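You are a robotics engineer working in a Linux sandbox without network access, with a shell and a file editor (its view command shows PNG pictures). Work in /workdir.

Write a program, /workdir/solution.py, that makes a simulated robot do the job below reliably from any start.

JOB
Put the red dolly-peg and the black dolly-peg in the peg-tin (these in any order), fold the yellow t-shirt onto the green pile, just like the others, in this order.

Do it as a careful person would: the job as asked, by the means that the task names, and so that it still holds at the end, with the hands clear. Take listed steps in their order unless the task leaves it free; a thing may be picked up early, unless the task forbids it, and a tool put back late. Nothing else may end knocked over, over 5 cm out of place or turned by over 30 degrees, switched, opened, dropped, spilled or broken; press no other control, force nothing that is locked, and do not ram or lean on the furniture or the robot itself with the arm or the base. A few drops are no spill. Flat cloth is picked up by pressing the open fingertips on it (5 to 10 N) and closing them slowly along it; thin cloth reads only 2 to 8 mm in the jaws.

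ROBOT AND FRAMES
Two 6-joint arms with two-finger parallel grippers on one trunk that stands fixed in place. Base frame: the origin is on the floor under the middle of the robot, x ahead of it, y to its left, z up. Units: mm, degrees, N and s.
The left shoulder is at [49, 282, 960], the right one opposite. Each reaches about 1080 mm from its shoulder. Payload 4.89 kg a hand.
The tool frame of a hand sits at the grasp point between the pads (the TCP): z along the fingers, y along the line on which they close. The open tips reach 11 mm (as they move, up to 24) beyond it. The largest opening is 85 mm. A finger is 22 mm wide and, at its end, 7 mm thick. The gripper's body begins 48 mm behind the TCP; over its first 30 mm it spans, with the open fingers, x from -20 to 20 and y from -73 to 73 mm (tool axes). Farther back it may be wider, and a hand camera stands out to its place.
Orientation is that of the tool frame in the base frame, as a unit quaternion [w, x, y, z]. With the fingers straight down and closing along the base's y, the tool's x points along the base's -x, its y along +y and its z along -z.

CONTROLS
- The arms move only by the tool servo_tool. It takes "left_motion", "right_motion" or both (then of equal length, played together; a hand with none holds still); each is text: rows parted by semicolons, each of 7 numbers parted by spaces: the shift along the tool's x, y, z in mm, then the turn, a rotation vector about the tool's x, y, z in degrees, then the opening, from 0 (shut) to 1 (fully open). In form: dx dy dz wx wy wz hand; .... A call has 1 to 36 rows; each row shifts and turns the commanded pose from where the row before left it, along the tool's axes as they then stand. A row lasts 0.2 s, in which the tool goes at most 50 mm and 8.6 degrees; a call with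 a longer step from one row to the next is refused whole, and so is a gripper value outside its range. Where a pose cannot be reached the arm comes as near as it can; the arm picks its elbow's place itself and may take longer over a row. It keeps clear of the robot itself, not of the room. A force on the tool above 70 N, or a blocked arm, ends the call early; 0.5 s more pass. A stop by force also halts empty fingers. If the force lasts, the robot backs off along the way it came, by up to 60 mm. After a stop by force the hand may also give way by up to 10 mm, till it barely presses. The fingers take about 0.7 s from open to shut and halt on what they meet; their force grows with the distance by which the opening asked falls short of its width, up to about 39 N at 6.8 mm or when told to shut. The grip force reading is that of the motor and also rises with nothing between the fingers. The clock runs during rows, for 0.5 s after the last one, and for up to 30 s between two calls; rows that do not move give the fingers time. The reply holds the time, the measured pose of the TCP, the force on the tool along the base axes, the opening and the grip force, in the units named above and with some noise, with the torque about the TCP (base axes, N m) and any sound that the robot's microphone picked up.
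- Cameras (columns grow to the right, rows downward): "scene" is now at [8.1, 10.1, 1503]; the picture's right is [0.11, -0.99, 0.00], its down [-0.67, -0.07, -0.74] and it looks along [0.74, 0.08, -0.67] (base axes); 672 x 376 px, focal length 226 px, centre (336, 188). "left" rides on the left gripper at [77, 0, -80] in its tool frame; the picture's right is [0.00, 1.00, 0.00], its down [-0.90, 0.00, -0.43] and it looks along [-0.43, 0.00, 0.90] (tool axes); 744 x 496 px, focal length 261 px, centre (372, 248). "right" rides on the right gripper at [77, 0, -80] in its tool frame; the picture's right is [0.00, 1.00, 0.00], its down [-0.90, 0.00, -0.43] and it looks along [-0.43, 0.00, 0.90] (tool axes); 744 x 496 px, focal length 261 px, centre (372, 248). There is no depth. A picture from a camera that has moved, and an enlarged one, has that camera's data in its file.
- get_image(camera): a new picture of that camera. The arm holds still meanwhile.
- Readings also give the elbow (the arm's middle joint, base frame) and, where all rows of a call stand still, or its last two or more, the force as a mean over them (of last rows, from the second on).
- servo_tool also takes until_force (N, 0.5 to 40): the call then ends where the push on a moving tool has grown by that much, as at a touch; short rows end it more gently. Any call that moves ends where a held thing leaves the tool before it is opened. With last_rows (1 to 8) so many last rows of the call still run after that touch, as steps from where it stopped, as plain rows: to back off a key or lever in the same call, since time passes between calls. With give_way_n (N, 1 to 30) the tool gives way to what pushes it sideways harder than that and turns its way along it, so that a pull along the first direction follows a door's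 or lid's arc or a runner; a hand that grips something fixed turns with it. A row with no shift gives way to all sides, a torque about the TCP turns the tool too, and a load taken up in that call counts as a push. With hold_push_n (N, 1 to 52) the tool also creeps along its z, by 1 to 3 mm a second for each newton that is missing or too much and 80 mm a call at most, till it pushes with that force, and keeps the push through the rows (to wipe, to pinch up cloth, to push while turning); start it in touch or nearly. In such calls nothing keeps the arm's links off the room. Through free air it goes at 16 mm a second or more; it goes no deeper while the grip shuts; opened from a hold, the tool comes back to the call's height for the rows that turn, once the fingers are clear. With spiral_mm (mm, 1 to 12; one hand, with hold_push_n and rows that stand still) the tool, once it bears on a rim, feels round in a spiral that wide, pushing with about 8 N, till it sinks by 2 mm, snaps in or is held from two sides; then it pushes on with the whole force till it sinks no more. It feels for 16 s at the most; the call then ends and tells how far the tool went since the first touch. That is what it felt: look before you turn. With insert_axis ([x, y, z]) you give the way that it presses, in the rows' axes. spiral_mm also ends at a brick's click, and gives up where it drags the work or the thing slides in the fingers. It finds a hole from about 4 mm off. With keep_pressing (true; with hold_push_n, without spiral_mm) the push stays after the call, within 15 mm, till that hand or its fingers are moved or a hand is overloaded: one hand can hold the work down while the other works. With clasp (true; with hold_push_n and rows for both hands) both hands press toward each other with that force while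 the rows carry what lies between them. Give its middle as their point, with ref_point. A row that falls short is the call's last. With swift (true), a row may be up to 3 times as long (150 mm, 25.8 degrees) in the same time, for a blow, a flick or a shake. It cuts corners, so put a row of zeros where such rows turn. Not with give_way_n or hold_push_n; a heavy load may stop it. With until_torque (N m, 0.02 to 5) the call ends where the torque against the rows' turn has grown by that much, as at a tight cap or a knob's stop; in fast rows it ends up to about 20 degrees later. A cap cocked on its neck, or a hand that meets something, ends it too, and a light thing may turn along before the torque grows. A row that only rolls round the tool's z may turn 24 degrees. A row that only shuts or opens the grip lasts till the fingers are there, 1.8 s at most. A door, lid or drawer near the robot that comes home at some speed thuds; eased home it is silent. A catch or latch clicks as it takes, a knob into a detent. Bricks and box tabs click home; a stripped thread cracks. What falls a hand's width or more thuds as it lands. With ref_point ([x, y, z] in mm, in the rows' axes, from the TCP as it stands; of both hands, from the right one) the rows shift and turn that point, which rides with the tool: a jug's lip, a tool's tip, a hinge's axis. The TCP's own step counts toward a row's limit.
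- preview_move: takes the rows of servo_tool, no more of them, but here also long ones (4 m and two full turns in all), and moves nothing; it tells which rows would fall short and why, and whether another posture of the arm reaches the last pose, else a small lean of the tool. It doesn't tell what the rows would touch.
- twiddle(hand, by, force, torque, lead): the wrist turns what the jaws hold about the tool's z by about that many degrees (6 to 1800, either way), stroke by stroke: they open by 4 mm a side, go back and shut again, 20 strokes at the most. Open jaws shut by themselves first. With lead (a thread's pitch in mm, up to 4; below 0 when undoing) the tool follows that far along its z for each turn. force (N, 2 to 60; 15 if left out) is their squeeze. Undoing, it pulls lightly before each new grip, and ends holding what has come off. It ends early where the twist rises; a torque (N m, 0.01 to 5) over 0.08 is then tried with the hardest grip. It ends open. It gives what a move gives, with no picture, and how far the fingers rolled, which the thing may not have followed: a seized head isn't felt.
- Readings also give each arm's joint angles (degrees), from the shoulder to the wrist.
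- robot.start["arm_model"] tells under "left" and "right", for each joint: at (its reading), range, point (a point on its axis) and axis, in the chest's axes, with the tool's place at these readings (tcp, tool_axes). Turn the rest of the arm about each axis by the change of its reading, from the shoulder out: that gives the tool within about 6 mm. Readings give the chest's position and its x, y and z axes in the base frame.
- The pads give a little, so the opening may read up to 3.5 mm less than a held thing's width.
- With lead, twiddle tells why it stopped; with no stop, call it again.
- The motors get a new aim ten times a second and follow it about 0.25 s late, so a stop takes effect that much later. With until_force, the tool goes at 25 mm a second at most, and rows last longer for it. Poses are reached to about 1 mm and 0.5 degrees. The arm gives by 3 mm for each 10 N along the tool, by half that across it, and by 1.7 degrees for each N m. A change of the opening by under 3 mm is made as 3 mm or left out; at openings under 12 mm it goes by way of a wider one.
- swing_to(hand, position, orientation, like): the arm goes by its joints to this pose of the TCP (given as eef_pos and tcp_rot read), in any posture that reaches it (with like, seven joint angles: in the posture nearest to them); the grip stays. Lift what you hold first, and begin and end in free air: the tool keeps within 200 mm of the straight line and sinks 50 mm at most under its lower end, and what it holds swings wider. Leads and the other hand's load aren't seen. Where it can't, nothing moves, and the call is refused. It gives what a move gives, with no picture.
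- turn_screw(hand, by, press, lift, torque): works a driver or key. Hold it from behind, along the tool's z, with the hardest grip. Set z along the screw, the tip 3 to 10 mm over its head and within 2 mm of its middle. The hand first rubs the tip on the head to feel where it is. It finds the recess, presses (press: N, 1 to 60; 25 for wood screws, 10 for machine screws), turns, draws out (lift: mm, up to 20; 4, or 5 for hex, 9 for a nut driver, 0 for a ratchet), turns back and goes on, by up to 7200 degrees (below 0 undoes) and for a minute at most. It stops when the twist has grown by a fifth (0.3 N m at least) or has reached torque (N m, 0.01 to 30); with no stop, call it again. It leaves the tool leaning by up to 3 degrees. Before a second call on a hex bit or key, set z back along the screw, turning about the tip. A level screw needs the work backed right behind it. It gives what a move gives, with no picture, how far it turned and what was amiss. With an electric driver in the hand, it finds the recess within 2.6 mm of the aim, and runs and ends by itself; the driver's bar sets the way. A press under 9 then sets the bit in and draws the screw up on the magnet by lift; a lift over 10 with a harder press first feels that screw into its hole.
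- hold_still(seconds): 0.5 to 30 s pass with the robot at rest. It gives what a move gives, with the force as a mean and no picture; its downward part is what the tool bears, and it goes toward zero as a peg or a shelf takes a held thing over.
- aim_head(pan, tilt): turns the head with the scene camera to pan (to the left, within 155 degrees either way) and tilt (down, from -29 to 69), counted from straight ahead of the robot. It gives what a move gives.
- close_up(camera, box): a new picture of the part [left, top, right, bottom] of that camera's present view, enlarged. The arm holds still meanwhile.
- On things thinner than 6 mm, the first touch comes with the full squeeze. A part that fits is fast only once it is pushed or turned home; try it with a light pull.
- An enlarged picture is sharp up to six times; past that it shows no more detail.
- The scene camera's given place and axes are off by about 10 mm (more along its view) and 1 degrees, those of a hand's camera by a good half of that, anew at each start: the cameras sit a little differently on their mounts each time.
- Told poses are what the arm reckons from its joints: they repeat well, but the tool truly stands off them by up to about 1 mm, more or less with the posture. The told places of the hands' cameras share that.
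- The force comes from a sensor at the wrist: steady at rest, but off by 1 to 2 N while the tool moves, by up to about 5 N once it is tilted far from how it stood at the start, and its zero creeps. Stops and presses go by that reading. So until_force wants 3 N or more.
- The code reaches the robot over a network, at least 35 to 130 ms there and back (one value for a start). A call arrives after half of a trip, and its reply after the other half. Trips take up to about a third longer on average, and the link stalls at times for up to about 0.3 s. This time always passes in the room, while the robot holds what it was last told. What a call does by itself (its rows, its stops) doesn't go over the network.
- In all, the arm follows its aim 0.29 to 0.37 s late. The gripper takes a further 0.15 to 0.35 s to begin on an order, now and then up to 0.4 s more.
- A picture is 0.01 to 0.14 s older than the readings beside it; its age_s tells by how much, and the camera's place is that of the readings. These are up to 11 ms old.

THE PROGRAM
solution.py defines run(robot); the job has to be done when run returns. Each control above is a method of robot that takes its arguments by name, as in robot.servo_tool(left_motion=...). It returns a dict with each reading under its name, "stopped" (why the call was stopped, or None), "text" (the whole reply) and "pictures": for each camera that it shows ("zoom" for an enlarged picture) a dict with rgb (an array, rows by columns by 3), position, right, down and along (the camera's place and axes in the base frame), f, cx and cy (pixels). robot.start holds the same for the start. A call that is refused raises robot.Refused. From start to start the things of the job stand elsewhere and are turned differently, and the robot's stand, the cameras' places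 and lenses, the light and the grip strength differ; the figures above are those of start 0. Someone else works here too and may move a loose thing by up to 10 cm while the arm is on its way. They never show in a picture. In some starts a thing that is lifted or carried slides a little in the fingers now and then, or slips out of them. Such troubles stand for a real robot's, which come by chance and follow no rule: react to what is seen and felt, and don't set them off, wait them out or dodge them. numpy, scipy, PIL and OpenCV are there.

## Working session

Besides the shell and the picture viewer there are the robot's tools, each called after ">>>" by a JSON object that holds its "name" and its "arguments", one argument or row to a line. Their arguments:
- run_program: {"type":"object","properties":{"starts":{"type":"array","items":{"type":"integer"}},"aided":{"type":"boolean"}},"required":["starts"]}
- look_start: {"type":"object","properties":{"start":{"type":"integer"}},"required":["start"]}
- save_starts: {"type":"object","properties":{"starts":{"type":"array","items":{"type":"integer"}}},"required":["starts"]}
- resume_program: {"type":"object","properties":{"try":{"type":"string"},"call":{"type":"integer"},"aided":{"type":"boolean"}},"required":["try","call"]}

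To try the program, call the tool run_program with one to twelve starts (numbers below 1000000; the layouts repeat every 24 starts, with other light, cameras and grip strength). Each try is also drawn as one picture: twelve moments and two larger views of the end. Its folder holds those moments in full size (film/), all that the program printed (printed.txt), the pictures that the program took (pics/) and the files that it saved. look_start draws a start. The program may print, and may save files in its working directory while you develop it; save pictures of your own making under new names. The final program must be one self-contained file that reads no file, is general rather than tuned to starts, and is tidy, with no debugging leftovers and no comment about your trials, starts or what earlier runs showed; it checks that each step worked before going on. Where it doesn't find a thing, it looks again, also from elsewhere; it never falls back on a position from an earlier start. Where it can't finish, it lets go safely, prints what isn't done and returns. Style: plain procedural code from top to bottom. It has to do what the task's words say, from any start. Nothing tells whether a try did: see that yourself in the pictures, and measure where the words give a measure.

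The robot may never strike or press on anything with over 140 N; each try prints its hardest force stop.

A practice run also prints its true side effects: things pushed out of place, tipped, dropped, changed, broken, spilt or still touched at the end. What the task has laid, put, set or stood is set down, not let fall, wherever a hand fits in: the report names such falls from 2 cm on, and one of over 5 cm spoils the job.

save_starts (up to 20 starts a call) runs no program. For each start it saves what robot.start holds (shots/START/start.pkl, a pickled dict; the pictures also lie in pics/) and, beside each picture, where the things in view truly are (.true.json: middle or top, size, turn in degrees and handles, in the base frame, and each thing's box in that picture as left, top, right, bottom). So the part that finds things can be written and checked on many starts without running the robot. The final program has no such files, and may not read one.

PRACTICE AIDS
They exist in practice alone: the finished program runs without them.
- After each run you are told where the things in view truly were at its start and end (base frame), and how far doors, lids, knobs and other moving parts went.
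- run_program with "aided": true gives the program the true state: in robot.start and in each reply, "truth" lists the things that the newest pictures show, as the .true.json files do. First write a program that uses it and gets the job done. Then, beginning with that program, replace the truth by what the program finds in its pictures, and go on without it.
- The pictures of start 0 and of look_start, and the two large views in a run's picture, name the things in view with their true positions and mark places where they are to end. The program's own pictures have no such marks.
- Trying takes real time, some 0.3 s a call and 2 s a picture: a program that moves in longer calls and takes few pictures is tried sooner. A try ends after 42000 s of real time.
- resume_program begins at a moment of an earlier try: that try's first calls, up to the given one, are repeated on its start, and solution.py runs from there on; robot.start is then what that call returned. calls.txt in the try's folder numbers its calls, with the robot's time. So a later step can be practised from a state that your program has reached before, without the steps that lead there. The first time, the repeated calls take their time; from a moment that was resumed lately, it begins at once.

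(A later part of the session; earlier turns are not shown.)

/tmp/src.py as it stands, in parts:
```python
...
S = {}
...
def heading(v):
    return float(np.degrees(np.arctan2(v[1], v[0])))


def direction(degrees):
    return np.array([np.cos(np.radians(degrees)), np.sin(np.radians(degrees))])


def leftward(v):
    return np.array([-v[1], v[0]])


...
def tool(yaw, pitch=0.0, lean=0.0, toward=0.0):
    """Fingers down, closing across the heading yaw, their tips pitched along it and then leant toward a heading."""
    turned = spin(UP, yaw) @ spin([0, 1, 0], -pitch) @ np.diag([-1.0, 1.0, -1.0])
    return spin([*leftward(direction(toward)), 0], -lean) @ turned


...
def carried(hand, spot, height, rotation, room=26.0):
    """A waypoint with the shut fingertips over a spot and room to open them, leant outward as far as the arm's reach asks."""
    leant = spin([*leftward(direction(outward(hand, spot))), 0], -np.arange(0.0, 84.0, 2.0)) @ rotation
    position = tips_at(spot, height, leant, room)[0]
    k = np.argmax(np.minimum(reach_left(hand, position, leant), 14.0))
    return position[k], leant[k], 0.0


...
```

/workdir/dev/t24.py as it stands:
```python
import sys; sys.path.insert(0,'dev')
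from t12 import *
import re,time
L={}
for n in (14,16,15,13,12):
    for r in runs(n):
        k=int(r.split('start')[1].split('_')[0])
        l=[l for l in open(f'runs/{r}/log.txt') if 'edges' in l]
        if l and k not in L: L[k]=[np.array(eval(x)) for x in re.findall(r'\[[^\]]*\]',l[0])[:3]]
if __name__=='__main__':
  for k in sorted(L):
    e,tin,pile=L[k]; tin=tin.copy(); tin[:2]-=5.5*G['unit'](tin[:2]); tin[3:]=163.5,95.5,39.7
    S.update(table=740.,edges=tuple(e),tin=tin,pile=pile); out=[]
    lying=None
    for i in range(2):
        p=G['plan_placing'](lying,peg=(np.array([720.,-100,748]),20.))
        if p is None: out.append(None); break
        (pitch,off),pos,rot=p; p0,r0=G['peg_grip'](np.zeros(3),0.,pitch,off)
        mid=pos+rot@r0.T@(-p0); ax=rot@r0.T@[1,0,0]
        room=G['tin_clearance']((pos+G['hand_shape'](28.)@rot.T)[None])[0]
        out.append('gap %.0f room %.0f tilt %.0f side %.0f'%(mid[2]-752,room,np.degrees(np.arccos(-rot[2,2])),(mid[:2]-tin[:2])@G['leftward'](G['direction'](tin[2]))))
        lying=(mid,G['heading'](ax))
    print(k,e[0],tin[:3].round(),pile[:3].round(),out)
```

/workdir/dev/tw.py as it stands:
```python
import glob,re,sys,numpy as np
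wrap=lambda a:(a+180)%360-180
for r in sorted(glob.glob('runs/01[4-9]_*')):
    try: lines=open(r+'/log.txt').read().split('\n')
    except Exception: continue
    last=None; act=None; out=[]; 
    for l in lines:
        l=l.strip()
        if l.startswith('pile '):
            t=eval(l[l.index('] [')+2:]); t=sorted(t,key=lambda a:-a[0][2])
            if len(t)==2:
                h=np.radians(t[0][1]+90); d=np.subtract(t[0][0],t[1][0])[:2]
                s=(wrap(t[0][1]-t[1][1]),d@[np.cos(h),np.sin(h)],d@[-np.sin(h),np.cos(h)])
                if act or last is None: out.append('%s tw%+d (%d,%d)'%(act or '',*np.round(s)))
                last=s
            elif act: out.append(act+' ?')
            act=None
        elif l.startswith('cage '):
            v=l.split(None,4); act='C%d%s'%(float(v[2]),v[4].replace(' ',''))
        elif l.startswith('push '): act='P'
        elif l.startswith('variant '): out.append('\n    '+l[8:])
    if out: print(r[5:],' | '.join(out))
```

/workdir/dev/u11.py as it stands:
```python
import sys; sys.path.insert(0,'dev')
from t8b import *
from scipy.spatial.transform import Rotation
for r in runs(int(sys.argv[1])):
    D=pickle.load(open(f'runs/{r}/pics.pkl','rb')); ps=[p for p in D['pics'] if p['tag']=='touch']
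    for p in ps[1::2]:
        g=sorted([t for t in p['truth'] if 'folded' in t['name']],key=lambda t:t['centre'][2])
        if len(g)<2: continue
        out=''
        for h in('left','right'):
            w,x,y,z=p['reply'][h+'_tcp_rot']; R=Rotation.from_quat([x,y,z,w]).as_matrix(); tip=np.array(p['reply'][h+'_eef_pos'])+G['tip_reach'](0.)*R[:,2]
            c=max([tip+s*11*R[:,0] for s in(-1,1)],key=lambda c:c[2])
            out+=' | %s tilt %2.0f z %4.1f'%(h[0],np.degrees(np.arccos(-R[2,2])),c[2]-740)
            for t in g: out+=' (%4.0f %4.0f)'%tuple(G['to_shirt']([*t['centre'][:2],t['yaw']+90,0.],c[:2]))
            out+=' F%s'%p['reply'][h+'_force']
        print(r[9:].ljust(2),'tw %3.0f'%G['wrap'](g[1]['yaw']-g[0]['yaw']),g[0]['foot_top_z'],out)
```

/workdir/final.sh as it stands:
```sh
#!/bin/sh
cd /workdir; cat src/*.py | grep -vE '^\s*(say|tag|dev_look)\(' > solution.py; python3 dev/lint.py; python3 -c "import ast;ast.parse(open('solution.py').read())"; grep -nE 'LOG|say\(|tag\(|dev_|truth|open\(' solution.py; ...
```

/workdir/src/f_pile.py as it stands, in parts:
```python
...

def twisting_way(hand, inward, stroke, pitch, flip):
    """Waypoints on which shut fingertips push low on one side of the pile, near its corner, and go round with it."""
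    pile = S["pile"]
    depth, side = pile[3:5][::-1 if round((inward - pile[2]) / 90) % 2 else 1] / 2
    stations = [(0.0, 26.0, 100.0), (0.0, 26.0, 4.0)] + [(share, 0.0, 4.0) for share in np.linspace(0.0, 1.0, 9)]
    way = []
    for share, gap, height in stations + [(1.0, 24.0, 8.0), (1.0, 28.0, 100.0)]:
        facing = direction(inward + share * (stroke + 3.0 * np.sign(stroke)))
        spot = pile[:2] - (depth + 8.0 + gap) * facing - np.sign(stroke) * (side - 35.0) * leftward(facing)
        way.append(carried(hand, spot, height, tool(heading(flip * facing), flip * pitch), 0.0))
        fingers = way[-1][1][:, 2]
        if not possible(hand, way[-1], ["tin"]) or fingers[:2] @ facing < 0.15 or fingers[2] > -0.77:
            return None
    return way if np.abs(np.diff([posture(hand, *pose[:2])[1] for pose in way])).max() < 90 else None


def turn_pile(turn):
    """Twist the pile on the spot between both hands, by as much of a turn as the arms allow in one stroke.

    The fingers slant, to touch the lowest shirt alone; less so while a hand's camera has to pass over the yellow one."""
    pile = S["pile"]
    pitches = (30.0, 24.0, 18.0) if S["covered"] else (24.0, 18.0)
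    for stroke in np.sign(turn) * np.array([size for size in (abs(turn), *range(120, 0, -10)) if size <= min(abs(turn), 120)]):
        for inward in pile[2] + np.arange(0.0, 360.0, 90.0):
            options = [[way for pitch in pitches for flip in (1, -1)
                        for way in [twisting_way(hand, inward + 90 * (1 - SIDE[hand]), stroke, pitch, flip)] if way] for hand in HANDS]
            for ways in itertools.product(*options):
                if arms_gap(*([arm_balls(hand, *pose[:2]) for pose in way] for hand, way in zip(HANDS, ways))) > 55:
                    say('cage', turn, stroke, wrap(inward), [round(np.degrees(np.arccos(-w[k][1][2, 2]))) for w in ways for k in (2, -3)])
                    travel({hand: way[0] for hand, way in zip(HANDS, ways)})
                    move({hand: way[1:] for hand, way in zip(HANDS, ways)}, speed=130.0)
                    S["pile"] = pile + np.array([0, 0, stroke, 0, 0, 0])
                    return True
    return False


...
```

```bash
cd /workdir && python3 dev/u11.py 21 2>&1 | cut -c1-230; cat dev/t31.py; sed -i 's/01\[4-9\]_\*/021_*/' dev/tw.py; python3 dev/tw.py | cut -c1-250
```

```text
130 tw   2 [738.0, 762.0]  | l tilt 21 z 14.1 (  88  -96) (  90  -92) F[-2.1, 2.2, 0.5] | r tilt 21 z 11.0 ( -93   71) ( -96   68) F[0.7, -0.5, 0.0]
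130 tw   2 [738.0, 762.0]  | l tilt 21 z 13.4 (  97   87) (  91   91) F[-1.0, 1.1, -0.7] | r tilt 21 z 12.9 ( -72 -104) ( -71 -106) F[1.5, -4.3, 5.1]
130 tw   2 [738.0, 762.0]  | l tilt 21 z 13.8 ( -94   72) ( -95   75) F[0.1, 1.0, 1.4] | r tilt 21 z 11.3 (  85  -88) (  90  -79) F[-0.4, -0.3, -0.2]
130 tw   2 [738.0, 762.0]  | l tilt 21 z 15.1 ( -90   80) ( -93   78) F[-0.9, 2.0, 2.8] | r tilt 21 z 11.1 (  89  -84) (  91  -79) F[1.0, -1.1, 0.0]
130 tw   1 [738.0, 762.0]  | l tilt 21 z 14.2 ( -83 -101) ( -83 -103) F[-1.2, 1.2, 2.6] | r tilt 21 z 11.2 (  80   98) (  76   98) F[2.1, -1.8, 0.3]
130 tw   2 [738.0, 762.0]  | l tilt 21 z 13.3 (  86  -92) (  90  -82) F[0.1, -0.5, -0.1] | r tilt 21 z 10.7 ( -95   66) ( -96   68) F[0.3, 0.3, 0.5]
142 tw   2 [738.0, 762.0]  | l tilt 21 z 11.7 (  90  -87) (  95  -89) F[-0.1, -0.2, -0.8] | r tilt 18 z 10.3 ( -92   70) ( -93   62) F[-0.9, -1.2, 0.4]
142 tw   2 [738.0, 762.0]  | l tilt 39 z 18.1 (  96   62) (  93   64) F[-0.8, -0.1, 1.5] | r tilt 21 z 11.6 ( -88  -84) ( -86  -88) F[-0.9, -0.6, 0.8]
142 tw   2 [738.0, 762.0]  | l tilt 21 z 11.3 (  90  -89) (  92  -90) F[0.2, -0.1, -0.9] | r tilt 19 z 10.3 ( -91   70) ( -94   63) F[-0.9, -1.1, 0.0]
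142 tw   1 [738.0, 762.0]  | l tilt 38 z 18.9 (  89   63) (  93   67) F[-2.3, -0.6, 2.0] | r tilt 21 z 12.0 ( -93  -87) ( -86  -86) F[-0.9, -0.8, -0.1]
142 tw   1 [738.0, 762.0]  | l tilt 21 z 11.6 (  90  -89) (  91  -91) F[0.0, 0.3, -1.3] | r tilt 20 z 10.6 ( -91   69) ( -92   64) F[-0.9, -1.2, 0.5]
142 tw   1 [738.0, 762.0]  | l tilt 36 z 17.7 (  86   64) (  93   67) F[-1.7, -0.6, 2.4] | r tilt 21 z 11.9 ( -95  -88) ( -86  -87) F[-0.6, -1.0, 0.4]
146 tw   3 [738.0, 762.0]  | l tilt 21 z 11.7 (  87  -88) (  93  -81) F[0.9, -0.3, -0.6] | r tilt 16 z  9.3 ( -93   66) ( -95   63) F[0.3, 0.6, -0.6]
146 tw   2 [738.0, 762.0]  | l tilt 21 z 11.7 (  67  108) (  62  111) F[-0.5, 0.1, -0.4] | r tilt 21 z 12.9 ( -60 -106) ( -57 -107) F[1.1, -1.7, 4.7]
146 tw   2 [738.0, 762.0]  | l tilt 21 z 14.4 ( -94   68) ( -93   74) F[1.7, 2.6, 3.9] | r tilt 21 z 10.4 (  87  -84) (  93  -72) F[0.5, 0.2, -0.6]
146 tw   1 [738.0, 762.0]  | l tilt 27 z 16.3 ( -89   77) ( -91   79) F[1.1, 1.9, 4.2] | r tilt 27 z 13.7 (  89  -87) (  90  -81) F[0.5, -0.7, 2.5]
146 tw   3 [738.0, 762.0]  | l tilt 27 z 17.3 ( -74 -100) ( -71 -108) F[0.2, 3.0, 6.4] | r tilt 26 z 12.9 (  79   99) (  71  100) F[-0.3, 1.6, -0.3]
146 tw   3 [738.0, 762.0]  | l tilt 27 z 16.0 (  84  -89) (  88  -82) F[1.2, 2.1, 1.3] | r tilt 27 z 14.4 ( -93   72) ( -97   69) F[-0.7, -2.1, 3.9]
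160 tw   2 [738.0, 762.0]  | l tilt 21 z 12.2 (  89  -81) (  91  -77) F[-1.0, 2.7, -1.2] | r tilt 21 z 11.9 ( -92   68) ( -95   66) F[0.2, -0.7, 1.2]
160 tw   2 [738.0, 762.0]  | l tilt 21 z 11.9 (  64  109) (  60  112) F[-1.1, 2.0, -1.8] | r tilt 21 z 13.3 ( -63 -106) ( -59 -107) F[0.0, -2.9, 3.9]
160 tw   2 [738.0, 762.0]  | l tilt 21 z 11.5 ( -95   62) ( -94   66) F[-0.2, 0.9, -1.5] | r tilt 21 z 12.0 (  86  -85) (  92  -75) F[-1.1, -0.4, 0.9]
160 tw   3 [738.0, 762.0]  | l tilt 21 z 11.7 ( -91   72) ( -95   69) F[-1.0, 2.1, -1.8] | r tilt 21 z 11.5 (  89  -84) (  93  -78) F[-0.4, -0.5, 1.2]
160 tw   2 [738.0, 763.0]  | l tilt 21 z 15.1 ( -63 -105) ( -61 -107) F[-1.3, 6.2, 4.7] | r tilt 21 z 12.0 (  65  109) (  60  111) F[1.9, -1.1, 0.3]
160 tw   2 [738.0, 762.0]  | l tilt 21 z 11.3 (  85  -92) (  89  -82) F[-1.3, 1.2, -0.6] | r tilt 21 z 11.1 ( -95   63) ( -96   67) F[-0.9, -0.9, 1.6]
163 tw   2 [738.0, 762.0]  | l tilt 21 z 10.0 (  90  -81) (  95  -83) F[-0.2, 1.3, -0.4] | r tilt 21 z 14.8 ( -91   76) ( -91   68) F[1.5, -3.6, 5.6]
163 tw   2 [738.0, 762.0]  | l tilt 21 z 10.7 (  60  112) (  58  109) F[-0.8, 1.4, -0.9] | r tilt 21 z 15.1 ( -69 -103) ( -63 -110) F[0.9, -4.2, 5.8]
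163 tw   2 [738.0, 762.0]  | l tilt 21 z 11.2 ( -95   68) ( -94   67) F[0.2, 0.8, -0.2] | r tilt 21 z 13.6 (  86  -83) (  92  -77) F[-1.3, -2.5, 2.3]
163 tw   2 [738.0, 762.0]  | l tilt 21 z 10.3 ( -91   79) ( -94   70) F[1.4, 1.1, 0.1] | r tilt 21 z 13.1 (  89  -77) (  91  -80) F[0.0, -1.3, 0.8]
163 tw   1 [738.0, 762.0]  | l tilt 21 z 13.2 ( -69 -105) ( -71 -106) F[-1.0, 6.3, 7.5] | r tilt 21 z 12.8 (  70  104) (  64  106) F[2.2, -1.0, -0.1]
163 tw   1 [738.0, 762.0]  | l tilt 21 z 10.5 (  86  -88) (  87  -80) F[1.3, 0.4, -0.4] | r tilt 21 z 13.3 ( -93   67) ( -95   72) F[-2.2, -3.0, 3.8]
from t24 import *
log=[]
G['say']=lambda *a:log.append(a)
G['travel']=G['move']=lambda *a,**k:None
G['look_at_pile']=lambda:S['pile']
A=G['SHOULDER_ACROSS']
for k in sorted(L):
    e,tin,pile=L[k]; tin=tin.copy(); tin[:2]-=5.5*G['unit'](tin[:2]); tin[3:]=163.5,95.5,39.7
    pile=pile.copy(); pile[3:5]=214,178; home=pile.copy(); y=max(-435.,e[1]+135)
    if pile[1]>y+35: pile[:2]=min(pile[0],e[0]+190),y
    S.update(table=740.,edges=tuple(e),tin=tin,pile=pile); y0=G['work_middle'](); out=[]
    for dy in (0,30):
        jobs=[G['fold_job'](np.array([e[0]+380,y0+dy+s*A]),np.array([e[0]-13,y0+dy+s*A]),22.*s,50.) for s in (-1,1)]
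        c,p=G['plan_jobs'](*jobs)
        out.append(p and ' '.join('%d/%d/h%d'%(r['yaw'],np.degrees(np.arccos(-r['rotation'][2,2])),(r['way'][-1][0]+22*r['way'][-1][1][:,2])[2]-740) for r in p.values()))
    print(k,int(e[0]),int(y0),out)
    for dx,dy in ((0,0),(22,-12),(-15,18)):
        S['pile']=home.copy(); S['pile'][:2]=e[0]+150+dx,min(y0-275,-250)+dy; log.clear(); t=time.time()
        S['covered']=False; a=G['face_pile'](180.); S['covered']=True; b=G['face_pile'](home[2])
        print('     ',a,b,' '.join('%d%s'%(l[2],str(l[4]).replace(' ','')) for l in log if l[0]=='cage'),'%.1fs'%(time.time()-t))
021_start121  tw+2 (-1,-9) | P tw+1 (1,-5)
021_start130  tw+2 (6,-6) | P tw+2 (-1,-6) | P tw+2 (-1,-4) | 
    L | C60[21,21,21,21] tw+2 (0,1) | C90[21,21,21,21] tw+2 (-1,3) | C57[20,21,21,21] tw+2 (-6,-2) | 
    M | C30[21,21,21,21] tw+1 (-2,1) | C100[21,21,21,21] tw+1 (0,2) | C49[21,21,21,21] tw+2 (-6,-1) | 
    N | C40[27,27,27,27] tw+1 (-1,2) | C100[27,27,27,24] tw+3 (-8,-1) | C71[23,27,27,27] tw+2 (-7,3) | P tw+2 (-9,-1)
021_start131  tw+3 (1,-4) | P tw+2 (-1,-5)
021_start142  tw+3 (1,3) | 
    M | C40[21,21,21,18] tw+2 (5,-2) | C-40[16,39,21,21] tw+2 (1,1) | C30[21,21,21,19] tw+2 (4,1) | C-30[21,38,21,21] tw+1 (-2,-5) | C20[21,21,21,19] tw+1 (4,0) | C-20[21,36,21,21] tw+1 (-2,-8) | 
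    N | 
    L | C20[21,21,21,20] tw+1 (3,1) | C-20[21,36,21,21] tw+1 (-3,-8) | C20[21,21,21,20] tw+1 (3,1) | C-20[21,34,21,21] tw+1 (-3,-7) | C10[21,21,21,20] tw+2 (2,1) | C-20[21,40,21,21] tw+1 (-3,-8)
021_start144  tw+3 (2,0) | P tw+2 (0,4)
021_start146  tw+2 (0,-5) | P tw+3 (-11,-8) | P tw+3 (-9,-7) | 
    L | C30[21,21,16,16] tw+3 (-2,-1) | C80[21,21,21,21] tw+2 (-2,1) | C49[21,21,21,21] tw+2 (-9,-3) | 
    N | C30[27,27,27,27] tw+1 (-4,1) | C100[28,27,27,26] tw+3 (3,2) | C46[27,27,27,27] tw+3 (-2,0) | 
    M | C30[21,21,21,21] tw+2 (2,3) | C90[23,21,21,21] tw+3 (0,4) | C58[21,21,21,21] tw+2 (-2,2)
021_start151  tw+3 (2,-1) | P tw+3 (-7,2)
021_start153  tw+2 (1,0) | P tw+1 (0,5) | P tw+0 (-2,5)
021_start158  tw+3 (-1,-9) | P tw+2 (-1,-7)
021_start160  tw+3 (0,-4) | P tw+3 (-4,1) | P tw+2 (-3,1) | 
    M | C10[21,21,21,21] tw+2 (-1,1) | C90[22,21,21,21] tw+2 (-1,0) | C45[21,21,21,21] tw+2 (-7,-3) | 
    L | C30[21,21,21,21] tw+3 (-1,0) | C90[22,21,21,21] tw+2 (0,1) | C45[21,21,21,21] tw+2 (-7,-1) | 
    N | C30[27,27,27,27] tw+2 (-2,3) | C100[28,27,27,27] tw+2 (1,3) | C53[26,27,27,27] tw+2 (-4,1)
021_start163  tw+3 (-1,-8) | P tw+3 (-2,-9) | 
    M | C30[21,21,21,21] tw+2 (4,-3) | C90[23,21,21,21] tw+2 (5,-2) | C43[21,21,21,21] tw+2 (-2,-4) | 
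    L | C30[21,21,21,21] tw+2 (6,1) | C90[22,21,21,21] tw+1 (-1,4) | C52[21,21,21,21] tw+1 (-7,-1) | 
    N | C40[27,27,27,27] tw+0 (-2,1) | C90[27,27,27,27] tw+1 (2,5) | C58[26,27,27,27] tw+1 (0,4)
021_start165  tw+3 (4,-2) | P tw+2 (-4,1)
```

```bash
cd /workdir && cat src/g_fold.py src/h_run.py
```

```text
# ---------------------------------------------------------------- folding the shirt

FOLDED_HALF_WIDTH, FOLD_FROM_EDGE = 85.0, 171.0
SHOULDER_ACROSS, SHOULDER_INSET, SHOULDER_OPENING = 69.0, 10.0, 38.0


def fold_job(spot, target, closing, tilt):
    """The job that turns cloth over from a spot to a target, with the fingers tilting back by some degrees on the way."""
    span = target - spot
    peak = max(0.45 * np.linalg.norm(span) - 12.0, 28.0)
    arc = ((0.06, 0.2), (0.25, 0.6), (0.5, 1.0), (0.75, 0.6), (0.92, 0.25), (1.0, 0.0))
    return job(spot, closing, [stop(spot + share * span, 12.0 + rise * peak, 0.0, -tilt * (k + 1) / len(arc) * unit(span))
                               for k, (share, rise) in enumerate(arc)], 0.5)


def side_spot(seen, lie, side, up, depth):
    """The spot at a depth inside the outline that lies farthest to one side of the shirt, at a place along its length."""
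    spots = seen["spots"][value_at(seen["inside"], seen["spots"]) >= depth]
    local = to_shirt(lie, spots)
    return spots[np.argmax(side * local[:, 0] - 20.0 * np.maximum(np.abs(local[:, 1] - up) - 4.0, 0.0))]


def end_spot(seen, lie, across, end, depth):
    """The spot at a depth inside the outline that lies farthest to the hem (-1) or the collar (1), at a place across the shirt."""
    return side_spot(seen, np.array([*lie[:2], lie[2] + 90, 0.0]), -end, across, depth)


def side_edges(seen, lie, ups):
    """How far the outline reaches to the shirt's right and left at places along its length."""
    local = to_shirt(lie, seen["outline"])
    bands = [local[np.abs(local[:, 1] - up) < 6, 0] for up in ups]
    return np.array([(band.min(), band.max()) if len(band) else (0.0, 0.0) for band in bands])


def measure_folded(seen, turn, span):
    """The lie of a shirt with folded sides, whose heading is about the given one: (x, y, heading, 0, length, width)."""
    ups = np.arange(-span - 10.0, span + 1.0, 10.0)
    for _ in range(2):
        lie = np.array([*seen["middle"], turn, 0.0])
        edges = side_edges(seen, lie, ups)
        slope, centre = np.polyfit(ups, edges.mean(1), 1)
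        turn += np.degrees(np.arctan(slope))
    local = to_shirt(lie, seen["outline"]) - (centre, 0.0)
    behind = local[(np.abs(local[:, 0]) < 60) & (local[:, 1] < 0), 1]
    start = np.median(behind) if len(behind) else local[:, 1].min()
    return np.array([*to_table(lie, (centre, start)), turn, 0.0, local[:, 1].max() - start, np.diff(edges).mean()])


def fold_side(seen, lie, side, slack):
    """Turn one side of the shirt, with its sleeve, over onto its back; return what is seen then, if the fold is straight."""
    for _ in range(2):
        for sleeve_up in (305.0, 280.0, 255.0):
            jobs = []
            for up, depth, crease in ((max(32.0, lie[5] + 19.0), 9.0, 90.0), (sleeve_up, 10.0, 93.0)):
                spot = side_spot(seen, lie, side, up, depth)
                across, up = to_shirt(lie, spot)
                if side * across > crease + 25:
                    jobs.append(fold_job(spot, to_table(lie, (2 * side * crease - across, up)), lie[2] + 90, 50.0))
            plan = plan_jobs(*jobs)[1] if jobs else None
            if plan:
                break
        say('side', side, sleeve_up, plan and {h: (to_shirt(lie, r['spot']).round().tolist(), round(r['yaw']), round(r['lean'])) for h, r in plan.items()})
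        if plan is None:
            return None
        carry(plan, 30.0)
        seen = look_at_shirt(seen["middle"][1], 8.0)
        edge = side * side_edges(seen, lie, np.linspace(lie[5] + 35, 370, 9))[:, int(side > 0)]
        say('edge', edge)
        if np.abs(edge - FOLDED_HALF_WIDTH).max() < 20.0 * slack:
            return seen
    return None


def pull_hem(seen, turn):
    """Pull the narrow strip by its hem till that stands out over the table's edge; return what is seen then, if it does."""
    for _ in range(2):
        strip = measure_folded(seen, turn, 140.0)
        end = np.array([S["edges"][0] - 8.0, to_table(strip, (0.0, 280.0))[1]])
        jobs = []
        for across in (-64.0, 64.0):
            spot, target = end_spot(seen, strip, across, -1, 7.0), end + (0.0, across)
            jobs.append(job(spot, strip[2], [stop(spot + share * (target - spot), 10.0, -share * wrap(strip[2]), (share * 40.0, 0.0))
                                             for share in (0.3, 1.0)], 0.5))
        carry(plan_jobs(*jobs)[1], 34.0, thickness=1.5, speed=90.0)
        seen = look_at_shirt(seen["middle"][1], 8.0)
        hem = [end_spot(seen, measure_folded(seen, 0.0, 130.0), across, -1, 2.0)[0] - S["edges"][0] for across in (-64.0, 64.0)]
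        say('pull', strip, measure_folded(seen, 0.0, 130.0), np.array(hem))
        if max(hem) < 0.0:
            return seen
        if min(hem) < -10.0:
            break
    return None


def fold_top(seen):
    """Turn the strip's upper half over by its shoulders, till they too stand out over the edge; return what is seen then."""
    for _ in range(2):
        strip = measure_folded(seen, 0.0, 130.0)
        if strip[4] < 0.85 * BODY_LENGTH:
            break
        ahead = direction(strip[2])
        end = strip[:2] - (strip[0] - S["edges"][0] + 13.0) / ahead[0] * ahead
        jobs = []
        for side in (-1, 1):
            spot = end_spot(seen, strip, side * SHOULDER_ACROSS, 1, SHOULDER_INSET)
            jobs.append(fold_job(spot, end + to_shirt(strip, spot)[0] * leftward(ahead), strip[2] + 22.0 * side, 50.0))
        plan = plan_jobs(*jobs)[1]
        say('top', strip, end, plan and {h: (r['spot'].round().tolist(), round(r['yaw']), round(np.degrees(np.arccos(-r['rotation'][2, 2]))), round(r['lean'])) for h, r in plan.items()})
        carry(plan, SHOULDER_OPENING, least=2.4)
        seen = look_at_shirt(seen["middle"][1], 14.0)
    return seen


def face_flaw(seen, lie):
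    """How far a folded shirt is from being smooth, with its print showing in the middle; 1 is the most that will do."""
    body = seen["spots"][value_at(seen["inside"], seen["spots"]) > 8]
    if len(seen["print"]) < 150 or len(body) == 0:
        return np.inf
    say('face', len(seen["print"]), to_shirt(lie, seen["print"]).mean(0), np.percentile(value_at(seen["height"], body), (50, 90)))
    return max(abs(to_shirt(lie, seen["print"])[:, 0].mean()) / 20.0, np.percentile(value_at(seen["height"], body), 90) / 41.0)


def good_packet(seen, slack):
    """The lie of the folded shirt at the table's edge, if it is square and of the right size."""
    packet = measure_folded(seen, 180.0, 50.0)
    widest = np.abs(to_shirt(packet, seen["outline"])[:, 0]).max()
    flaws = (abs(packet[0] - S["edges"][0] - FOLD_FROM_EDGE) / 18.0, abs(packet[5] - 174.0) / 17.0, abs(wrap(packet[2] - 180.0)) / 9.0,
             (widest - FOLDED_HALF_WIDTH) / 20.0, face_flaw(seen, packet))
    say('packet', packet, (100 * np.array(flaws)).round())
    return packet if max(flaws) < slack else None


def fold_on_table(slack):
    """Spread the shirt face down, fold its sides in and its upper half down; return the lie of the packet, or None."""
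    tag('heap')
    seen, lie = spread_shirt()
    for side in (1, -1):
        tag('side%d' % side)
        seen = seen and fold_side(seen, lie, side, slack)
    tag('pull')
    seen = seen and pull_hem(seen, lie[2])
    tag('top')
    return seen and good_packet(fold_top(seen), slack)


# ---------------------------------------------------------------- laying the shirt on the pile

def scoop(hand, spot, height, opening, turn):
    """A waypoint with the fingers nearly level and one over the other, the pad of the lower tip at a spot and a height."""
    rotation = tool(turn - 14.0 * SIDE[hand], 70.0) @ spin(UP, 90.0 * SIDE[hand])
    upward = rotation[:, 1] * np.sign(rotation[2, 1])
    return above(spot, height) - tip_reach(opening) * rotation[:, 2] + opening / 2 * upward, rotation, opening


def scoops(middle, height, opening, turn=0.0):
    """Such waypoints for both hands, side by side."""
    return {hand: scoop(hand, middle + SIDE[hand] * 67.0 * direction(turn + 90), height, opening, turn) for hand in HANDS}


def grip_packet(packet):
    """Take all layers of the folded shirt where they stand out over the table's edge; return where, or None."""
    spot = to_table(packet, (0.0, (S["edges"][0] - 9.0 - packet[0]) / direction(packet[2])[0]))
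    behind = spot - (38.0, 0.0)
    travel(scoops(behind, 90.0, FULL_OPENING))
    if not move(through(scoops(behind, -50.0, FULL_OPENING), scoops(spot, -50.0, FULL_OPENING)), 130.0):
        closing = ((-46, 72), (-38, 62), (-28, 52), (-18, 42), (-9, 32), (-3, 26), (0, 20), (1, 14), (1, 0), (1, 0), (1, 0))
        play(through(*[scoops(spot, height, opening) for height, opening in closing]))
        if all(map(holds_cloth, HANDS)):
            return spot
        set_opening(dict.fromkeys(HANDS, 26.0))
    move(through(scoops(behind - (15.0, 0.0), -5.0, 26.0), scoops(behind - (15.0, 0.0), 90.0, 26.0)), 130.0)
    return None


def lay_on_pile(packet, start):
    """Lift the gripped shirt by its collar end, lower its fold onto that of the pile and draw it down; tell whether that was done."""
    pile, top = S["pile"], S["pile"][5] + 2.0
    length, lifted = np.linalg.norm(packet[:2] - start), 0.4 * (packet[:2] - start)
    high = top + length + 45.0
    lifting = through(scoops(start, 25.0, 0.0), scoops(start + 0.5 * lifted, 0.6 * length, 0.0), scoops(start + lifted, high, 0.0))
    if move(lifting, 150.0) or not all(map(holds_cloth, HANDS)) or hanging_shirt()[0] > length + 60:
        set_down()
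        return False
    skew = wrap(packet[2] - 180.0)
    turn = wrap(pile[2] - 180.0) - 0.7 * skew + 1.0

    def over_pile(near, up, opening):
        aside = 0.7 * np.sin(np.radians(skew)) * max(length - near, 0.0)
        return scoops(to_table([*pile[:3], 0.0], (aside, near - 111.0)), top + up, opening, turn)

    stops = [(-10.0, high - top), (-10.0, length)]
    stops += [(near * length, up * length) for near, up in ((0.05, 0.85), (0.3, 0.7), (0.58, 0.5), (0.84, 0.27), (0.96, 0.14))]
    rows = path(through(*[over_pile(near, up, 0.0) for near, up in stops + [(length, 12.0)]]), 150.0)
    leaving = [over_pile(length + back, 12.0 + up, 22.0)
               for back, up in ((0, 0), (0, 0), (8, 0), (25, 0), (50, 5), (65, 30), (70, 70))]
    if play({hand: rows[hand] + [step[hand] for step in leaving] for hand in HANDS}):
        set_down()
        return False
    S["covered"] = True
    return True


def lies_neatly(slack):
    """Whether the shirt lies smooth and face up on the pile, flush with the others on all four sides."""
    pile = S["pile"]
    seen = look_at_shirt(pile[1], 14.0, pile[5] + 2.0)
    lie = [*pile[:3], 0.0]
    local = to_shirt(lie, seen["outline"])
    beyond = np.array([local.max(0), -local.min(0)]) - (pile[4] / 2 + 3.0, pile[3] / 2 + 7.0)
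    flaws = beyond.max() / 13.0, -beyond.min() / 20.0, np.abs(beyond.sum(0)).max() / 22.0, face_flaw(seen, lie)
    say('neat', beyond.round(), (100 * np.array(flaws)).round(), round(wrap(measure_folded(seen, pile[2], 60.0)[2] - pile[2])))
    dev_look('laid')
    return max(flaws) < slack


def fold_onto_pile(again, slack):
    """Fold the shirt, lay it on the pile and put that back; tell whether the shirt then lies neatly."""
    if again:
        tag('shake')
        shake_out()
        S["covered"] = False
    tag('room')
    make_room()
    packet = fold_on_table(slack)
    if packet is None:
        return False
    tag('fetch')
    fetch_pile(min(packet[1] - 275.0, -250.0))
    tag('transfer')
    for _ in range(2):
        packet = good_packet(look_at_shirt(packet[1], 14.0), slack + 0.2)
        if packet is None:
            return False
        start = grip_packet(packet)
        if start is not None:
            break
    if start is None or not lay_on_pile(packet, start) or not lies_neatly(slack):
        return False
    tag('home')
    return_pile()
    return lies_neatly(slack + 0.4)


# ---------------------------------------------------------------- the job

def free_hands():
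    """Lay down what the hands hold and park them."""
    set_down()
    travel({hand: parked(hand) for hand in HANDS})


def guarded(step, *arguments):
    """The result of a step; where it cannot be finished, None, with the hands freed."""
    try:
        return step(*arguments)
    except (GiveUp, S["robot"].Refused) as reason:
        print("Stopped:", reason)
        if step is not free_hands:
            guarded(free_hands)
        return None


def run(robot):
    begin(robot)
    pegs_in, folded = [], False
    if guarded(survey):
        guarded(put_pegs_in_tin, pegs_in)
        for attempt, slack in enumerate((1.0, 1.1, 1.3, 2.0)):
            folded = guarded(fold_onto_pile, attempt > 0, slack)
            if folded:
                break
        if not pile_is_home():
            guarded(return_pile)
        if not pile_is_home():
            print("Not done: the green pile is not back in its place.")
    guarded(free_hands)
    for colour in PEG_COLOURS:
        if colour not in pegs_in:
            print("Not done: the %s peg is not in the tin." % colour)
    if not folded:
        print("Not done: the yellow t-shirt does not lie neatly folded on the pile.")
```

```bash
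cd /workdir && (cd dev && true); ./final.sh >/dev/null; python3 dev/t31.py > v/t31_old.txt 2>&1; python3 - <<'E'
p='src/f_pile.py'; s=open(p).read()
old=s[s.index('def twisting_way'):s.index('        way.append(carried(hand, spot, height, tool(heading(flip * facing), flip * pitch), 0.0))')]
new='''def twisting_way(hand, inward, stroke, pitch, flip):
    """Waypoints on which shut fingertips push low on one side of the pile, near its corner, and go round with it.

    They leave the pile some play, since a squeeze between both hands would lift it and twist its layers."""
    pile = S["pile"]
    depth, side = pile[3:5][::-1 if round((inward - pile[2]) / 90) % 2 else 1] / 2
    stations = [(0.0, 18.0, 100.0), (0.0, 18.0, 3.5)] + [(share, 0.0, 3.5) for share in np.linspace(0.0, 1.0, 9)]
    way = []
    for share, gap, height in stations + [(1.0, 18.0, 8.0), (1.0, 20.0, 100.0)]:
        facing = direction(inward + share * (stroke + 6.0 * np.sign(stroke)))
        spot = pile[:2] - (depth + 16.5 + gap) * facing - np.sign(stroke) * (side - 35.0) * leftward(facing)
'''
s=s.replace(old,new).replace('(30.0, 24.0, 18.0) if S["covered"] else (24.0, 18.0)','(27.0, 21.0, 16.0) if S["covered"] else (21.0, 16.0)')
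open(p,'w').write(s)
E
./final.sh; python3 dev/t31.py > v/t31_new.txt 2>&1; head -20 dev/t24.py; grep -c False v/t31_old.txt v/t31_new.txt; cut -c1-200 v/t31_new.txt
```

```text
unused globals []
1815 solution.py
0
48fffebf92af2aab33f7cf8633b83189  solution.py
import sys; sys.path.insert(0,'dev')
from t12 import *
import re,time
L={}
for n in (14,16,15,13,12):
    for r in runs(n):
        k=int(r.split('start')[1].split('_')[0])
        l=[l for l in open(f'runs/{r}/log.txt') if 'edges' in l]
        if l and k not in L: L[k]=[np.array(eval(x)) for x in re.findall(r'\[[^\]]*\]',l[0])[:3]]
if __name__=='__main__':
  for k in sorted(L):
    e,tin,pile=L[k]; tin=tin.copy(); tin[:2]-=5.5*G['unit'](tin[:2]); tin[3:]=163.5,95.5,39.7
    S.update(table=740.,edges=tuple(e),tin=tin,pile=pile); out=[]
    lying=None
    for i in range(2):
        p=G['plan_placing'](lying,peg=(np.array([720.,-100,748]),20.))
        if p is None: out.append(None); break
        (pitch,off),pos,rot=p; p0,r0=G['peg_grip'](np.zeros(3),0.,pitch,off)
        mid=pos+rot@r0.T@(-p0); ax=rot@r0.T@[1,0,0]
        room=G['tin_clearance']((pos+G['hand_shape'](28.)@rot.T)[None])[0]
v/t31_old.txt:0
v/t31_new.txt:0
0 588 0 ['63/20/h32 -63/20/h32', '68/24/h32 -58/15/h32']
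      True True 50[21,21,21,21] 90[22,21,21,21] 51[21,21,21,21] 40[27,27,27,27] 100[27,27,27,24] 28[27,27,27,27] 3.6s
      True True 50[21,21,21,21] 90[25,21,21,21] 51[22,21,21,21] 40[27,27,27,25] 90[29,27,27,25] 38[28,27,27,27] 3.4s
      True True 50[21,21,21,21] 100[21,21,16,16] 41[21,21,21,21] 40[27,27,27,27] 100[27,27,27,27] 28[27,27,27,27] 3.6s
1 590 0 ['63/20/h32 -63/20/h32', '68/24/h32 -68/20/h32']
      True True 20[21,21,21,21] 100[23,21,21,21] 46[21,21,21,21] 40[27,27,27,27] 100[27,27,27,24] 53[27,27,27,27] 3.9s
      True True 20[21,21,21,21] 100[26,21,21,21] 46[22,21,21,21] 40[27,27,27,25] 90[30,27,27,25] 63[28,27,27,27] 3.7s
      True True 30[21,21,16,16] 90[21,21,21,21] 46[21,21,21,21] 40[27,27,27,27] 100[27,27,27,27] 53[27,27,27,27] 4.1s
2 590 0 ['63/20/h32 -63/20/h32', '68/24/h32 -68/20/h32']
      True True 30[21,21,21,21] 100[23,21,21,21] 46[21,21,21,21] 40[27,27,27,27] 100[27,27,27,24] 43[27,27,27,27] 3.7s
      True True 30[21,21,21,21] 100[26,21,21,21] 46[22,21,21,21] 40[27,27,27,25] 90[30,27,27,25] 53[28,27,27,27] 3.4s
      True True 40[21,21,16,16] 90[21,21,21,21] 46[21,21,21,21] 40[27,27,27,27] 100[27,27,27,27] 43[27,27,27,27] 3.7s
3 590 0 ['63/20/h32 -63/20/h32', '68/24/h32 -68/20/h32']
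      True True 40[21,21,21,21] 100[23,21,21,21] 45[21,21,21,21] 40[27,27,27,27] 100[27,27,27,24] 34[27,27,27,27] 3.5s
      True True 40[21,21,21,21] 100[26,21,21,20] 45[22,21,21,21] 40[27,27,27,25] 90[30,27,27,25] 44[28,27,27,27] 3.3s
      True True 50[21,21,16,16] 90[21,21,21,21] 45[21,21,21,21] 40[27,27,27,27] 100[27,27,27,27] 34[27,27,27,27] 3.6s
4 590 0 ['63/20/h32 -63/20/h32', '68/24/h32 -68/20/h32']
      True True 40[21,21,21,21] 90[22,21,21,21] 51[21,21,21,21] 40[27,27,27,27] 100[27,27,27,24] 38[27,27,27,27] 3.7s
      True True 40[21,21,21,21] 90[25,21,21,21] 51[22,21,21,21] 40[27,27,27,25] 90[30,27,27,25] 48[28,27,27,27] 3.5s
      True True 40[21,21,21,21] 90[21,21,21,21] 51[20,21,21,21] 40[27,27,27,27] 100[27,27,27,27] 38[27,27,27,27] 3.8s
5 590 0 ['63/20/h32 -63/20/h32', '68/24/h32 -68/20/h32']
      True True 20[21,21,21,21] 100[22,21,21,21] 43[21,21,21,21] 40[27,27,27,27] 100[27,27,27,24] 56[27,27,27,27] 3.8s
      True True 20[21,21,21,21] 100[25,21,21,20] 43[22,21,21,21] 40[27,27,27,25] 90[30,27,27,25] 66[28,27,27,27] 3.6s
      True True 20[21,21,21,21] 100[20,21,21,21] 43[21,21,21,21] 40[27,27,27,27] 100[27,27,27,27] 56[27,27,27,27] 4.0s
6 588 0 ['63/20/h32 -63/20/h32', '68/24/h32 -58/15/h32']
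      True True 60[21,21,21,21] 100[23,21,21,21] 45[21,21,21,21] 40[27,27,27,27] 100[27,27,27,24] 14[27,27,27,27] 3.6s
      True True 60[21,21,21,21] 100[26,21,21,21] 45[21,21,21,21] 40[27,27,27,25] 90[29,27,27,25] 24[28,27,27,27] 3.4s
      True True 70[21,21,16,16] 90[21,21,21,21] 45[21,21,21,21] 40[27,27,27,27] 100[27,27,27,27] 14[27,27,27,27] 3.6s
7 590 0 ['63/20/h32 -63/20/h32', '68/24/h32 -68/20/h32']
      True True 50[21,21,21,21] 90[22,21,21,21] 52[21,21,21,21] 40[27,27,27,27] 100[27,27,27,24] 27[27,27,27,27] 3.7s
      True True 50[21,21,21,21] 90[25,21,21,21] 52[23,21,21,21] 40[27,27,27,25] 90[30,27,27,25] 37[28,27,27,27] 3.4s
      True True 50[21,21,21,21] 100[21,21,16,16] 42[21,21,21,21] 40[27,27,27,27] 100[27,27,27,27] 27[27,27,27,27] 3.6s
8 590 0 ['63/20/h32 -63/20/h32', '68/24/h32 -68/20/h32']
      True True 40[21,21,21,21] 90[21,21,21,21] 48[21,21,21,21] 40[27,27,27,27] 100[27,27,27,24] 41[27,27,27,27] 3.7s
      True True 40[21,21,21,21] 90[24,21,21,21] 48[22,21,21,21] 40[27,27,27,25] 90[30,27,27,25] 51[28,27,27,27] 3.5s
      True True 40[21,21,21,21] 90[21,21,21,21] 48[21,21,21,21] 40[27,27,27,27] 100[27,27,27,27] 41[27,27,27,27] 3.8s
9 590 0 ['63/20/h32 -63/20/h32', '68/24/h32 -68/20/h32']
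      True True 50[21,21,21,21] 90[22,21,21,21] 52[21,21,21,21] 40[27,27,27,27] 100[27,27,27,24] 27[27,27,27,27] 3.5s
      True True 50[21,21,21,21] 90[25,21,21,21] 52[22,21,21,21] 40[27,27,27,25] 90[30,27,27,25] 37[28,27,27,27] 3.3s
      True True 50[21,21,21,21] 100[21,21,21,21] 42[21,21,21,21] 40[27,27,27,27] 100[27,27,27,27] 27[27,27,27,27] 3.4s
10 590 0 ['63/20/h32 -63/20/h32', '68/24/h32 -68/20/h32']
      True True 70[21,21,21,21] 90[22,21,21,21] 52[21,21,21,21] 40[27,27,27,27] 100[27,27,27,24] 3.0s
      True True 70[21,21,21,21] 90[25,21,21,21] 52[23,21,21,21] 40[27,27,27,25] 90[30,27,27,25] 17[28,27,27,27] 3.1s
      True True 70[21,21,21,21] 100[21,21,16,16] 42[21,21,21,21] 40[27,27,27,27] 100[27,27,27,27] 2.9s
11 590 0 ['63/20/h32 -63/20/h32', '68/24/h32 -68/20/h32']
      True True 40[21,21,21,21] 90[22,21,21,21] 48[21,21,21,21] 40[27,27,27,27] 100[27,27,27,24] 41[27,27,27,27] 3.5s
      True True 40[21,21,21,21] 90[25,21,21,21] 48[22,21,21,21] 40[27,27,27,25] 90[30,27,27,25] 51[28,27,27,27] 3.3s
      True True 40[21,21,21,21] 90[21,21,21,21] 48[21,21,21,21] 40[27,27,27,27] 100[27,27,27,27] 41[27,27,27,27] 3.6s
12 590 9 ['68/24/h32 -63/20/h32', '63/25/h32 -68/20/h32']
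      True True 20[21,21,21,21] 100[22,21,21,21] 43[21,21,21,21] 40[27,27,27,27] 100[27,27,27,24] 56[27,27,27,27] 3.7s
      True True 20[21,21,21,21] 100[24,21,21,20] 43[21,21,21,21] 40[27,27,27,25] 100[29,27,27,22] 56[27,27,27,27] 3.2s
      True True 20[21,21,21,21] 100[20,21,21,21] 43[21,21,21,21] 40[27,27,27,27] 100[26,27,27,27] 56[27,27,27,27] 3.8s
13 590 0 ['63/20/h32 -63/20/h32', '68/24/h32 -68/20/h32']
      True True 20[21,21,21,21] 90[22,21,21,21] 50[21,21,21,21] 40[27,27,27,27] 100[27,27,27,24] 59[27,27,27,27] 3.7s
      True True 20[21,21,21,21] 90[24,21,21,21] 50[22,21,21,21] 40[27,27,27,25] 90[30,27,27,25] 69[28,27,27,27] 3.6s
      True True 20[21,21,21,21] 90[21,21,21,21] 50[21,21,21,21] 40[27,27,27,27] 100[27,27,27,27] 59[27,27,27,27] 3.9s
14 638 0 ['58/35/h32 -58/35/h32', '53/34/h32 -43/24/h32']
      True True 30[21,21,21,19] 100[27,21,21,16] 41[22,21,21,21] 40[27,27,27,22] 100[32,27,27,19] 48[28,27,27,27] 2.6s
      True True 30[21,21,21,17] 90[31,21,21,17] 51[27,21,21,21] 50[16,16,27,18] 90[32,27,27,18] 48[30,27,27,27] 2.3s
      True True 30[21,21,21,20] 100[23,21,21,17] 41[21,21,21,21] 40[27,27,27,24] 100[29,27,27,21] 48[27,27,27,27] 2.7s
15 590 0 ['63/20/h32 -63/20/h32', '68/24/h32 -68/20/h32']
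      True True 60[21,21,21,21] 90[22,21,21,21] 48[21,21,21,21] 40[27,27,27,27] 100[27,27,27,24] 21[27,27,27,27] 3.2s
      True True 60[21,21,21,21] 90[24,21,21,21] 48[22,21,21,21] 40[27,27,27,25] 90[30,27,27,25] 31[28,27,27,27] 3.1s
      True True 60[21,21,21,21] 90[21,21,21,21] 48[21,21,21,21] 40[27,27,27,27] 100[27,27,27,27] 21[27,27,27,27] 3.4s
16 590 12 ['68/24/h32 -68/20/h32', '63/25/h32 -68/20/h32']
      True True 20[21,21,21,21] 90[22,21,21,21] 50[21,21,21,21] 40[27,27,27,27] 100[27,27,27,24] 59[27,27,27,27] 3.6s
      True True 20[21,21,21,21] 90[23,21,21,21] 50[22,21,21,21] 40[27,27,27,25] 100[29,27,27,22] 59[27,27,27,27] 3.2s
      True True 20[21,21,21,21] 90[20,21,21,21] 50[21,21,21,21] 40[27,27,27,27] 100[26,27,27,27] 59[27,27,27,27] 3.8s
17 590 0 ['63/20/h32 -63/20/h32', '68/24/h32 -68/20/h32']
      True True 50[21,21,21,21] 90[22,21,21,21] 51[21,21,21,21] 40[27,27,27,27] 100[27,27,27,24] 28[27,27,27,27] 3.4s
      True True 50[21,21,21,21] 90[25,21,21,21] 51[22,21,21,21] 40[27,27,27,25] 90[30,27,27,25] 38[28,27,27,27] 3.2s
      True True 50[21,21,21,21] 100[21,21,16,16] 41[21,21,21,21] 40[27,27,27,27] 100[27,27,27,27] 28[27,27,27,27] 3.4s
18 590 0 ['63/20/h32 -63/20/h32', '68/24/h32 -68/20/h32']
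      True True 40[21,21,21,21] 90[22,21,21,21] 48[21,21,21,21] 40[27,27,27,27] 100[27,27,27,24] 41[27,27,27,27] 3.4s
      True True 40[21,21,21,21] 90[25,21,21,21] 48[22,21,21,21] 40[27,27,27,25] 90[30,27,27,25] 51[28,27,27,27] 3.2s
      True True 40[21,21,21,21] 90[21,21,21,21] 48[21,21,21,21] 40[27,27,27,27] 100[27,27,27,27] 41[27,27,27,27] 3.6s
19 590 87 ['63/30/h32 -68/15/h32', '53/29/h32 -63/10/h31']
      True True 30[21,21,21,21] 100[21,21,21,21] 42[21,21,21,21] 40[27,27,27,27] 100[27,27,27,24] 47[27,27,27,27] 3.5s
      True True 30[21,21,21,21] 100[23,21,21,20] 42[21,21,21,21] 40[27,27,27,25] 100[28,27,27,22] 47[27,27,27,27] 3.1s
      True True 30[21,21,21,21] 100[20,21,21,21] 42[21,21,21,21] 40[27,27,27,27] 100[26,27,27,26] 47[27,27,27,27] 3.7s
20 590 0 ['63/20/h32 -63/20/h32', '68/24/h32 -68/20/h32']
      True True 60[21,21,16,16] 90[22,21,21,21] 48[21,21,21,21] 40[27,27,27,27] 100[27,27,27,24] 21[27,27,27,27] 3.4s
      True True 60[21,21,21,21] 90[25,21,21,21] 48[22,21,21,21] 40[27,27,27,25] 90[30,27,27,25] 31[28,27,27,27] 3.3s
      True True 60[21,21,21,21] 90[21,21,21,21] 48[21,21,21,21] 40[27,27,27,27] 100[27,27,27,27] 21[27,27,27,27] 3.6s
22 638 41 ['48/35/h32 -58/30/h32', '38/34/h32 -53/24/h32']
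      True True 50[21,21,21,18] 100[24,21,21,15] 38[21,21,21,21] 50[27,27,27,20] 90[28,27,27,19] 32[27,27,27,27] 2.5s
      True True 50[21,21,21,17] 90[28,21,21,16] 48[24,21,21,21] 50[27,27,27,19] 90[31,27,27,18] 32[29,27,27,27] 2.3s
      True True 50[21,21,21,19] 100[21,21,21,16] 38[21,21,21,21] 50[27,27,27,21] 90[27,27,27,20] 32[27,27,27,27] 2.7s
23 590 42 ['63/25/h32 -68/20/h32', '68/29/h32 -68/15/h32']
      True True 10[21,21,21,21] 100[21,21,21,21] 45[21,21,21,21] 40[27,27,27,27] 100[27,27,27,24] 64[27,27,27,27] 3.8s
      True True 20[21,21,21,20] 90[22,21,21,20] 45[21,21,21,21] 40[27,27,27,25] 100[28,27,27,22] 64[27,27,27,27] 3.4s
      True True 110[20,21,21,21] 45[21,21,21,21] 40[27,27,27,27] 100[26,27,27,26] 64[27,27,27,27] 2.4s
```

```bash
cd /workdir && cat dev/u7.py; ls runs/020_start158/pics/*.png | wc -l; cat runs/020_start158/printed.txt; wc -l runs/020_start158/calls.txt; ls runs/020_start158/pics/*.png | sed 's/.*\///' | tr '\n' ' ' | cut -c1-3000
```

```text
from u1 import *
# enlarged raw views of the pile in the last pairs of a run (the camera nearer to the pile and the other)
r=sys.argv[1]; n=int(sys.argv[2]); P=prepare(r); st=pairs(P)[-n:]; ims=[]
for pair in st:
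    px=lambda p:G['ndimage'].binary_fill_holes(G['morph'](G['colours'](p)['green'],cv2.MORPH_CLOSE,2))
    m=G['footprint'](pair,30.,px)
    b=green_box(pair)
    c=b[0] if b is not None else G['rectangle'](G['describe'](pair,14.,42.)['outline'])[0]
    for p in pair:
        im=top(p,c-165,c+164.99,z=775.,step=1.1,truth=False); im=np.clip(255*(im/255.)**.7,0,255).astype(np.uint8)
        cv2.putText(im,r[4:]+' #%d'%p['n'],(3,12),0,.45,(0,0,0)); ims.append(im)
mont(ims,sys.argv[3],6)
181
550 runs/020_start158/calls.txt
000_left.png 000_right.png 000_scene.png 003_scene.png 004_zoom.png 007_left.png 008_right.png 012_left.png 013_right.png 016_left.png 017_right.png 021_left.png 022_right.png 025_zoom.png 026_zoom.png 027_zoom.png 029_right.png 037_right.png 045_right.png 046_zoom.png 048_zoom.png 049_zoom.png 052_right.png 061_right.png 069_right.png 070_zoom.png 074_left.png 075_right.png 080_left.png 081_right.png 084_zoom.png 086_left.png 087_right.png 096_zoom.png 098_left.png 099_right.png 107_zoom.png 111_left.png 112_right.png 119_zoom.png 123_left.png 124_right.png 135_zoom.png 139_left.png 140_right.png 146_left.png 147_right.png 154_left.png 155_right.png 165_left.png 166_right.png 173_left.png 174_right.png 176_zoom.png 178_left.png 179_right.png 191_zoom.png 193_left.png 194_right.png 205_zoom.png 208_left.png 209_right.png 219_zoom.png 222_left.png 223_right.png 230_zoom.png 233_left.png 234_right.png 242_zoom.png 245_left.png 246_right.png 253_left.png 254_right.png 261_left.png 262_right.png 269_left.png 270_right.png 275_left.png 276_right.png 278_zoom.png 280_left.png 281_right.png 292_zoom.png 294_left.png 295_right.png 306_zoom.png 308_left.png 309_right.png 316_zoom.png 319_left.png 320_right.png 327_zoom.png 330_left.png 331_right.png 337_zoom.png 341_left.png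 342_right.png 347_zoom.png 349_left.png 350_right.png 357_zoom.png 360_left.png 361_right.png 370_zoom.png 374_left.png 375_right.png 381_left.png 382_right.png 389_left.png 390_right.png 396_left.png 397_right.png 404_left.png 405_right.png 407_zoom.png 409_left.png 410_right.png 420_zoom.png 422_left.png 423_right.png 434_zoom.png 436_left.png 437_right.png 442_zoom.png 445_left.png 446_right.png 453_zoom.png 456_left.png 457_right.png 463_zoom.png 466_left.png 467_right.png 474_zoom.png 477_left.png 478_right.png 483_zoom.png 486_left.png 487_right.png 494_zoom.png 497_left.png 498_right.png 506_zoom.png 509_left.png 510_right.png 517_left.png 518_right.png 524_left.png 525_right.png 531_left.png 532_right.png 539_left.png 540_right.png 542_left.png 543_right.png 547_left.png 548_right.png 552_left.png 553_right.png 557_left.png 558_right.png 562_left.png 563_right.png 566_left.png 567_right.png 572_zoom.png 575_left.png 576_right.png 578_left.png 579_right.png 583_left.png 584_right.png 588_left.png 589_right.png 593_left.png 594_right.png 596_left.png 597_right.png 602_left.png 603_right.png 605_left.png 606_right.png 
```

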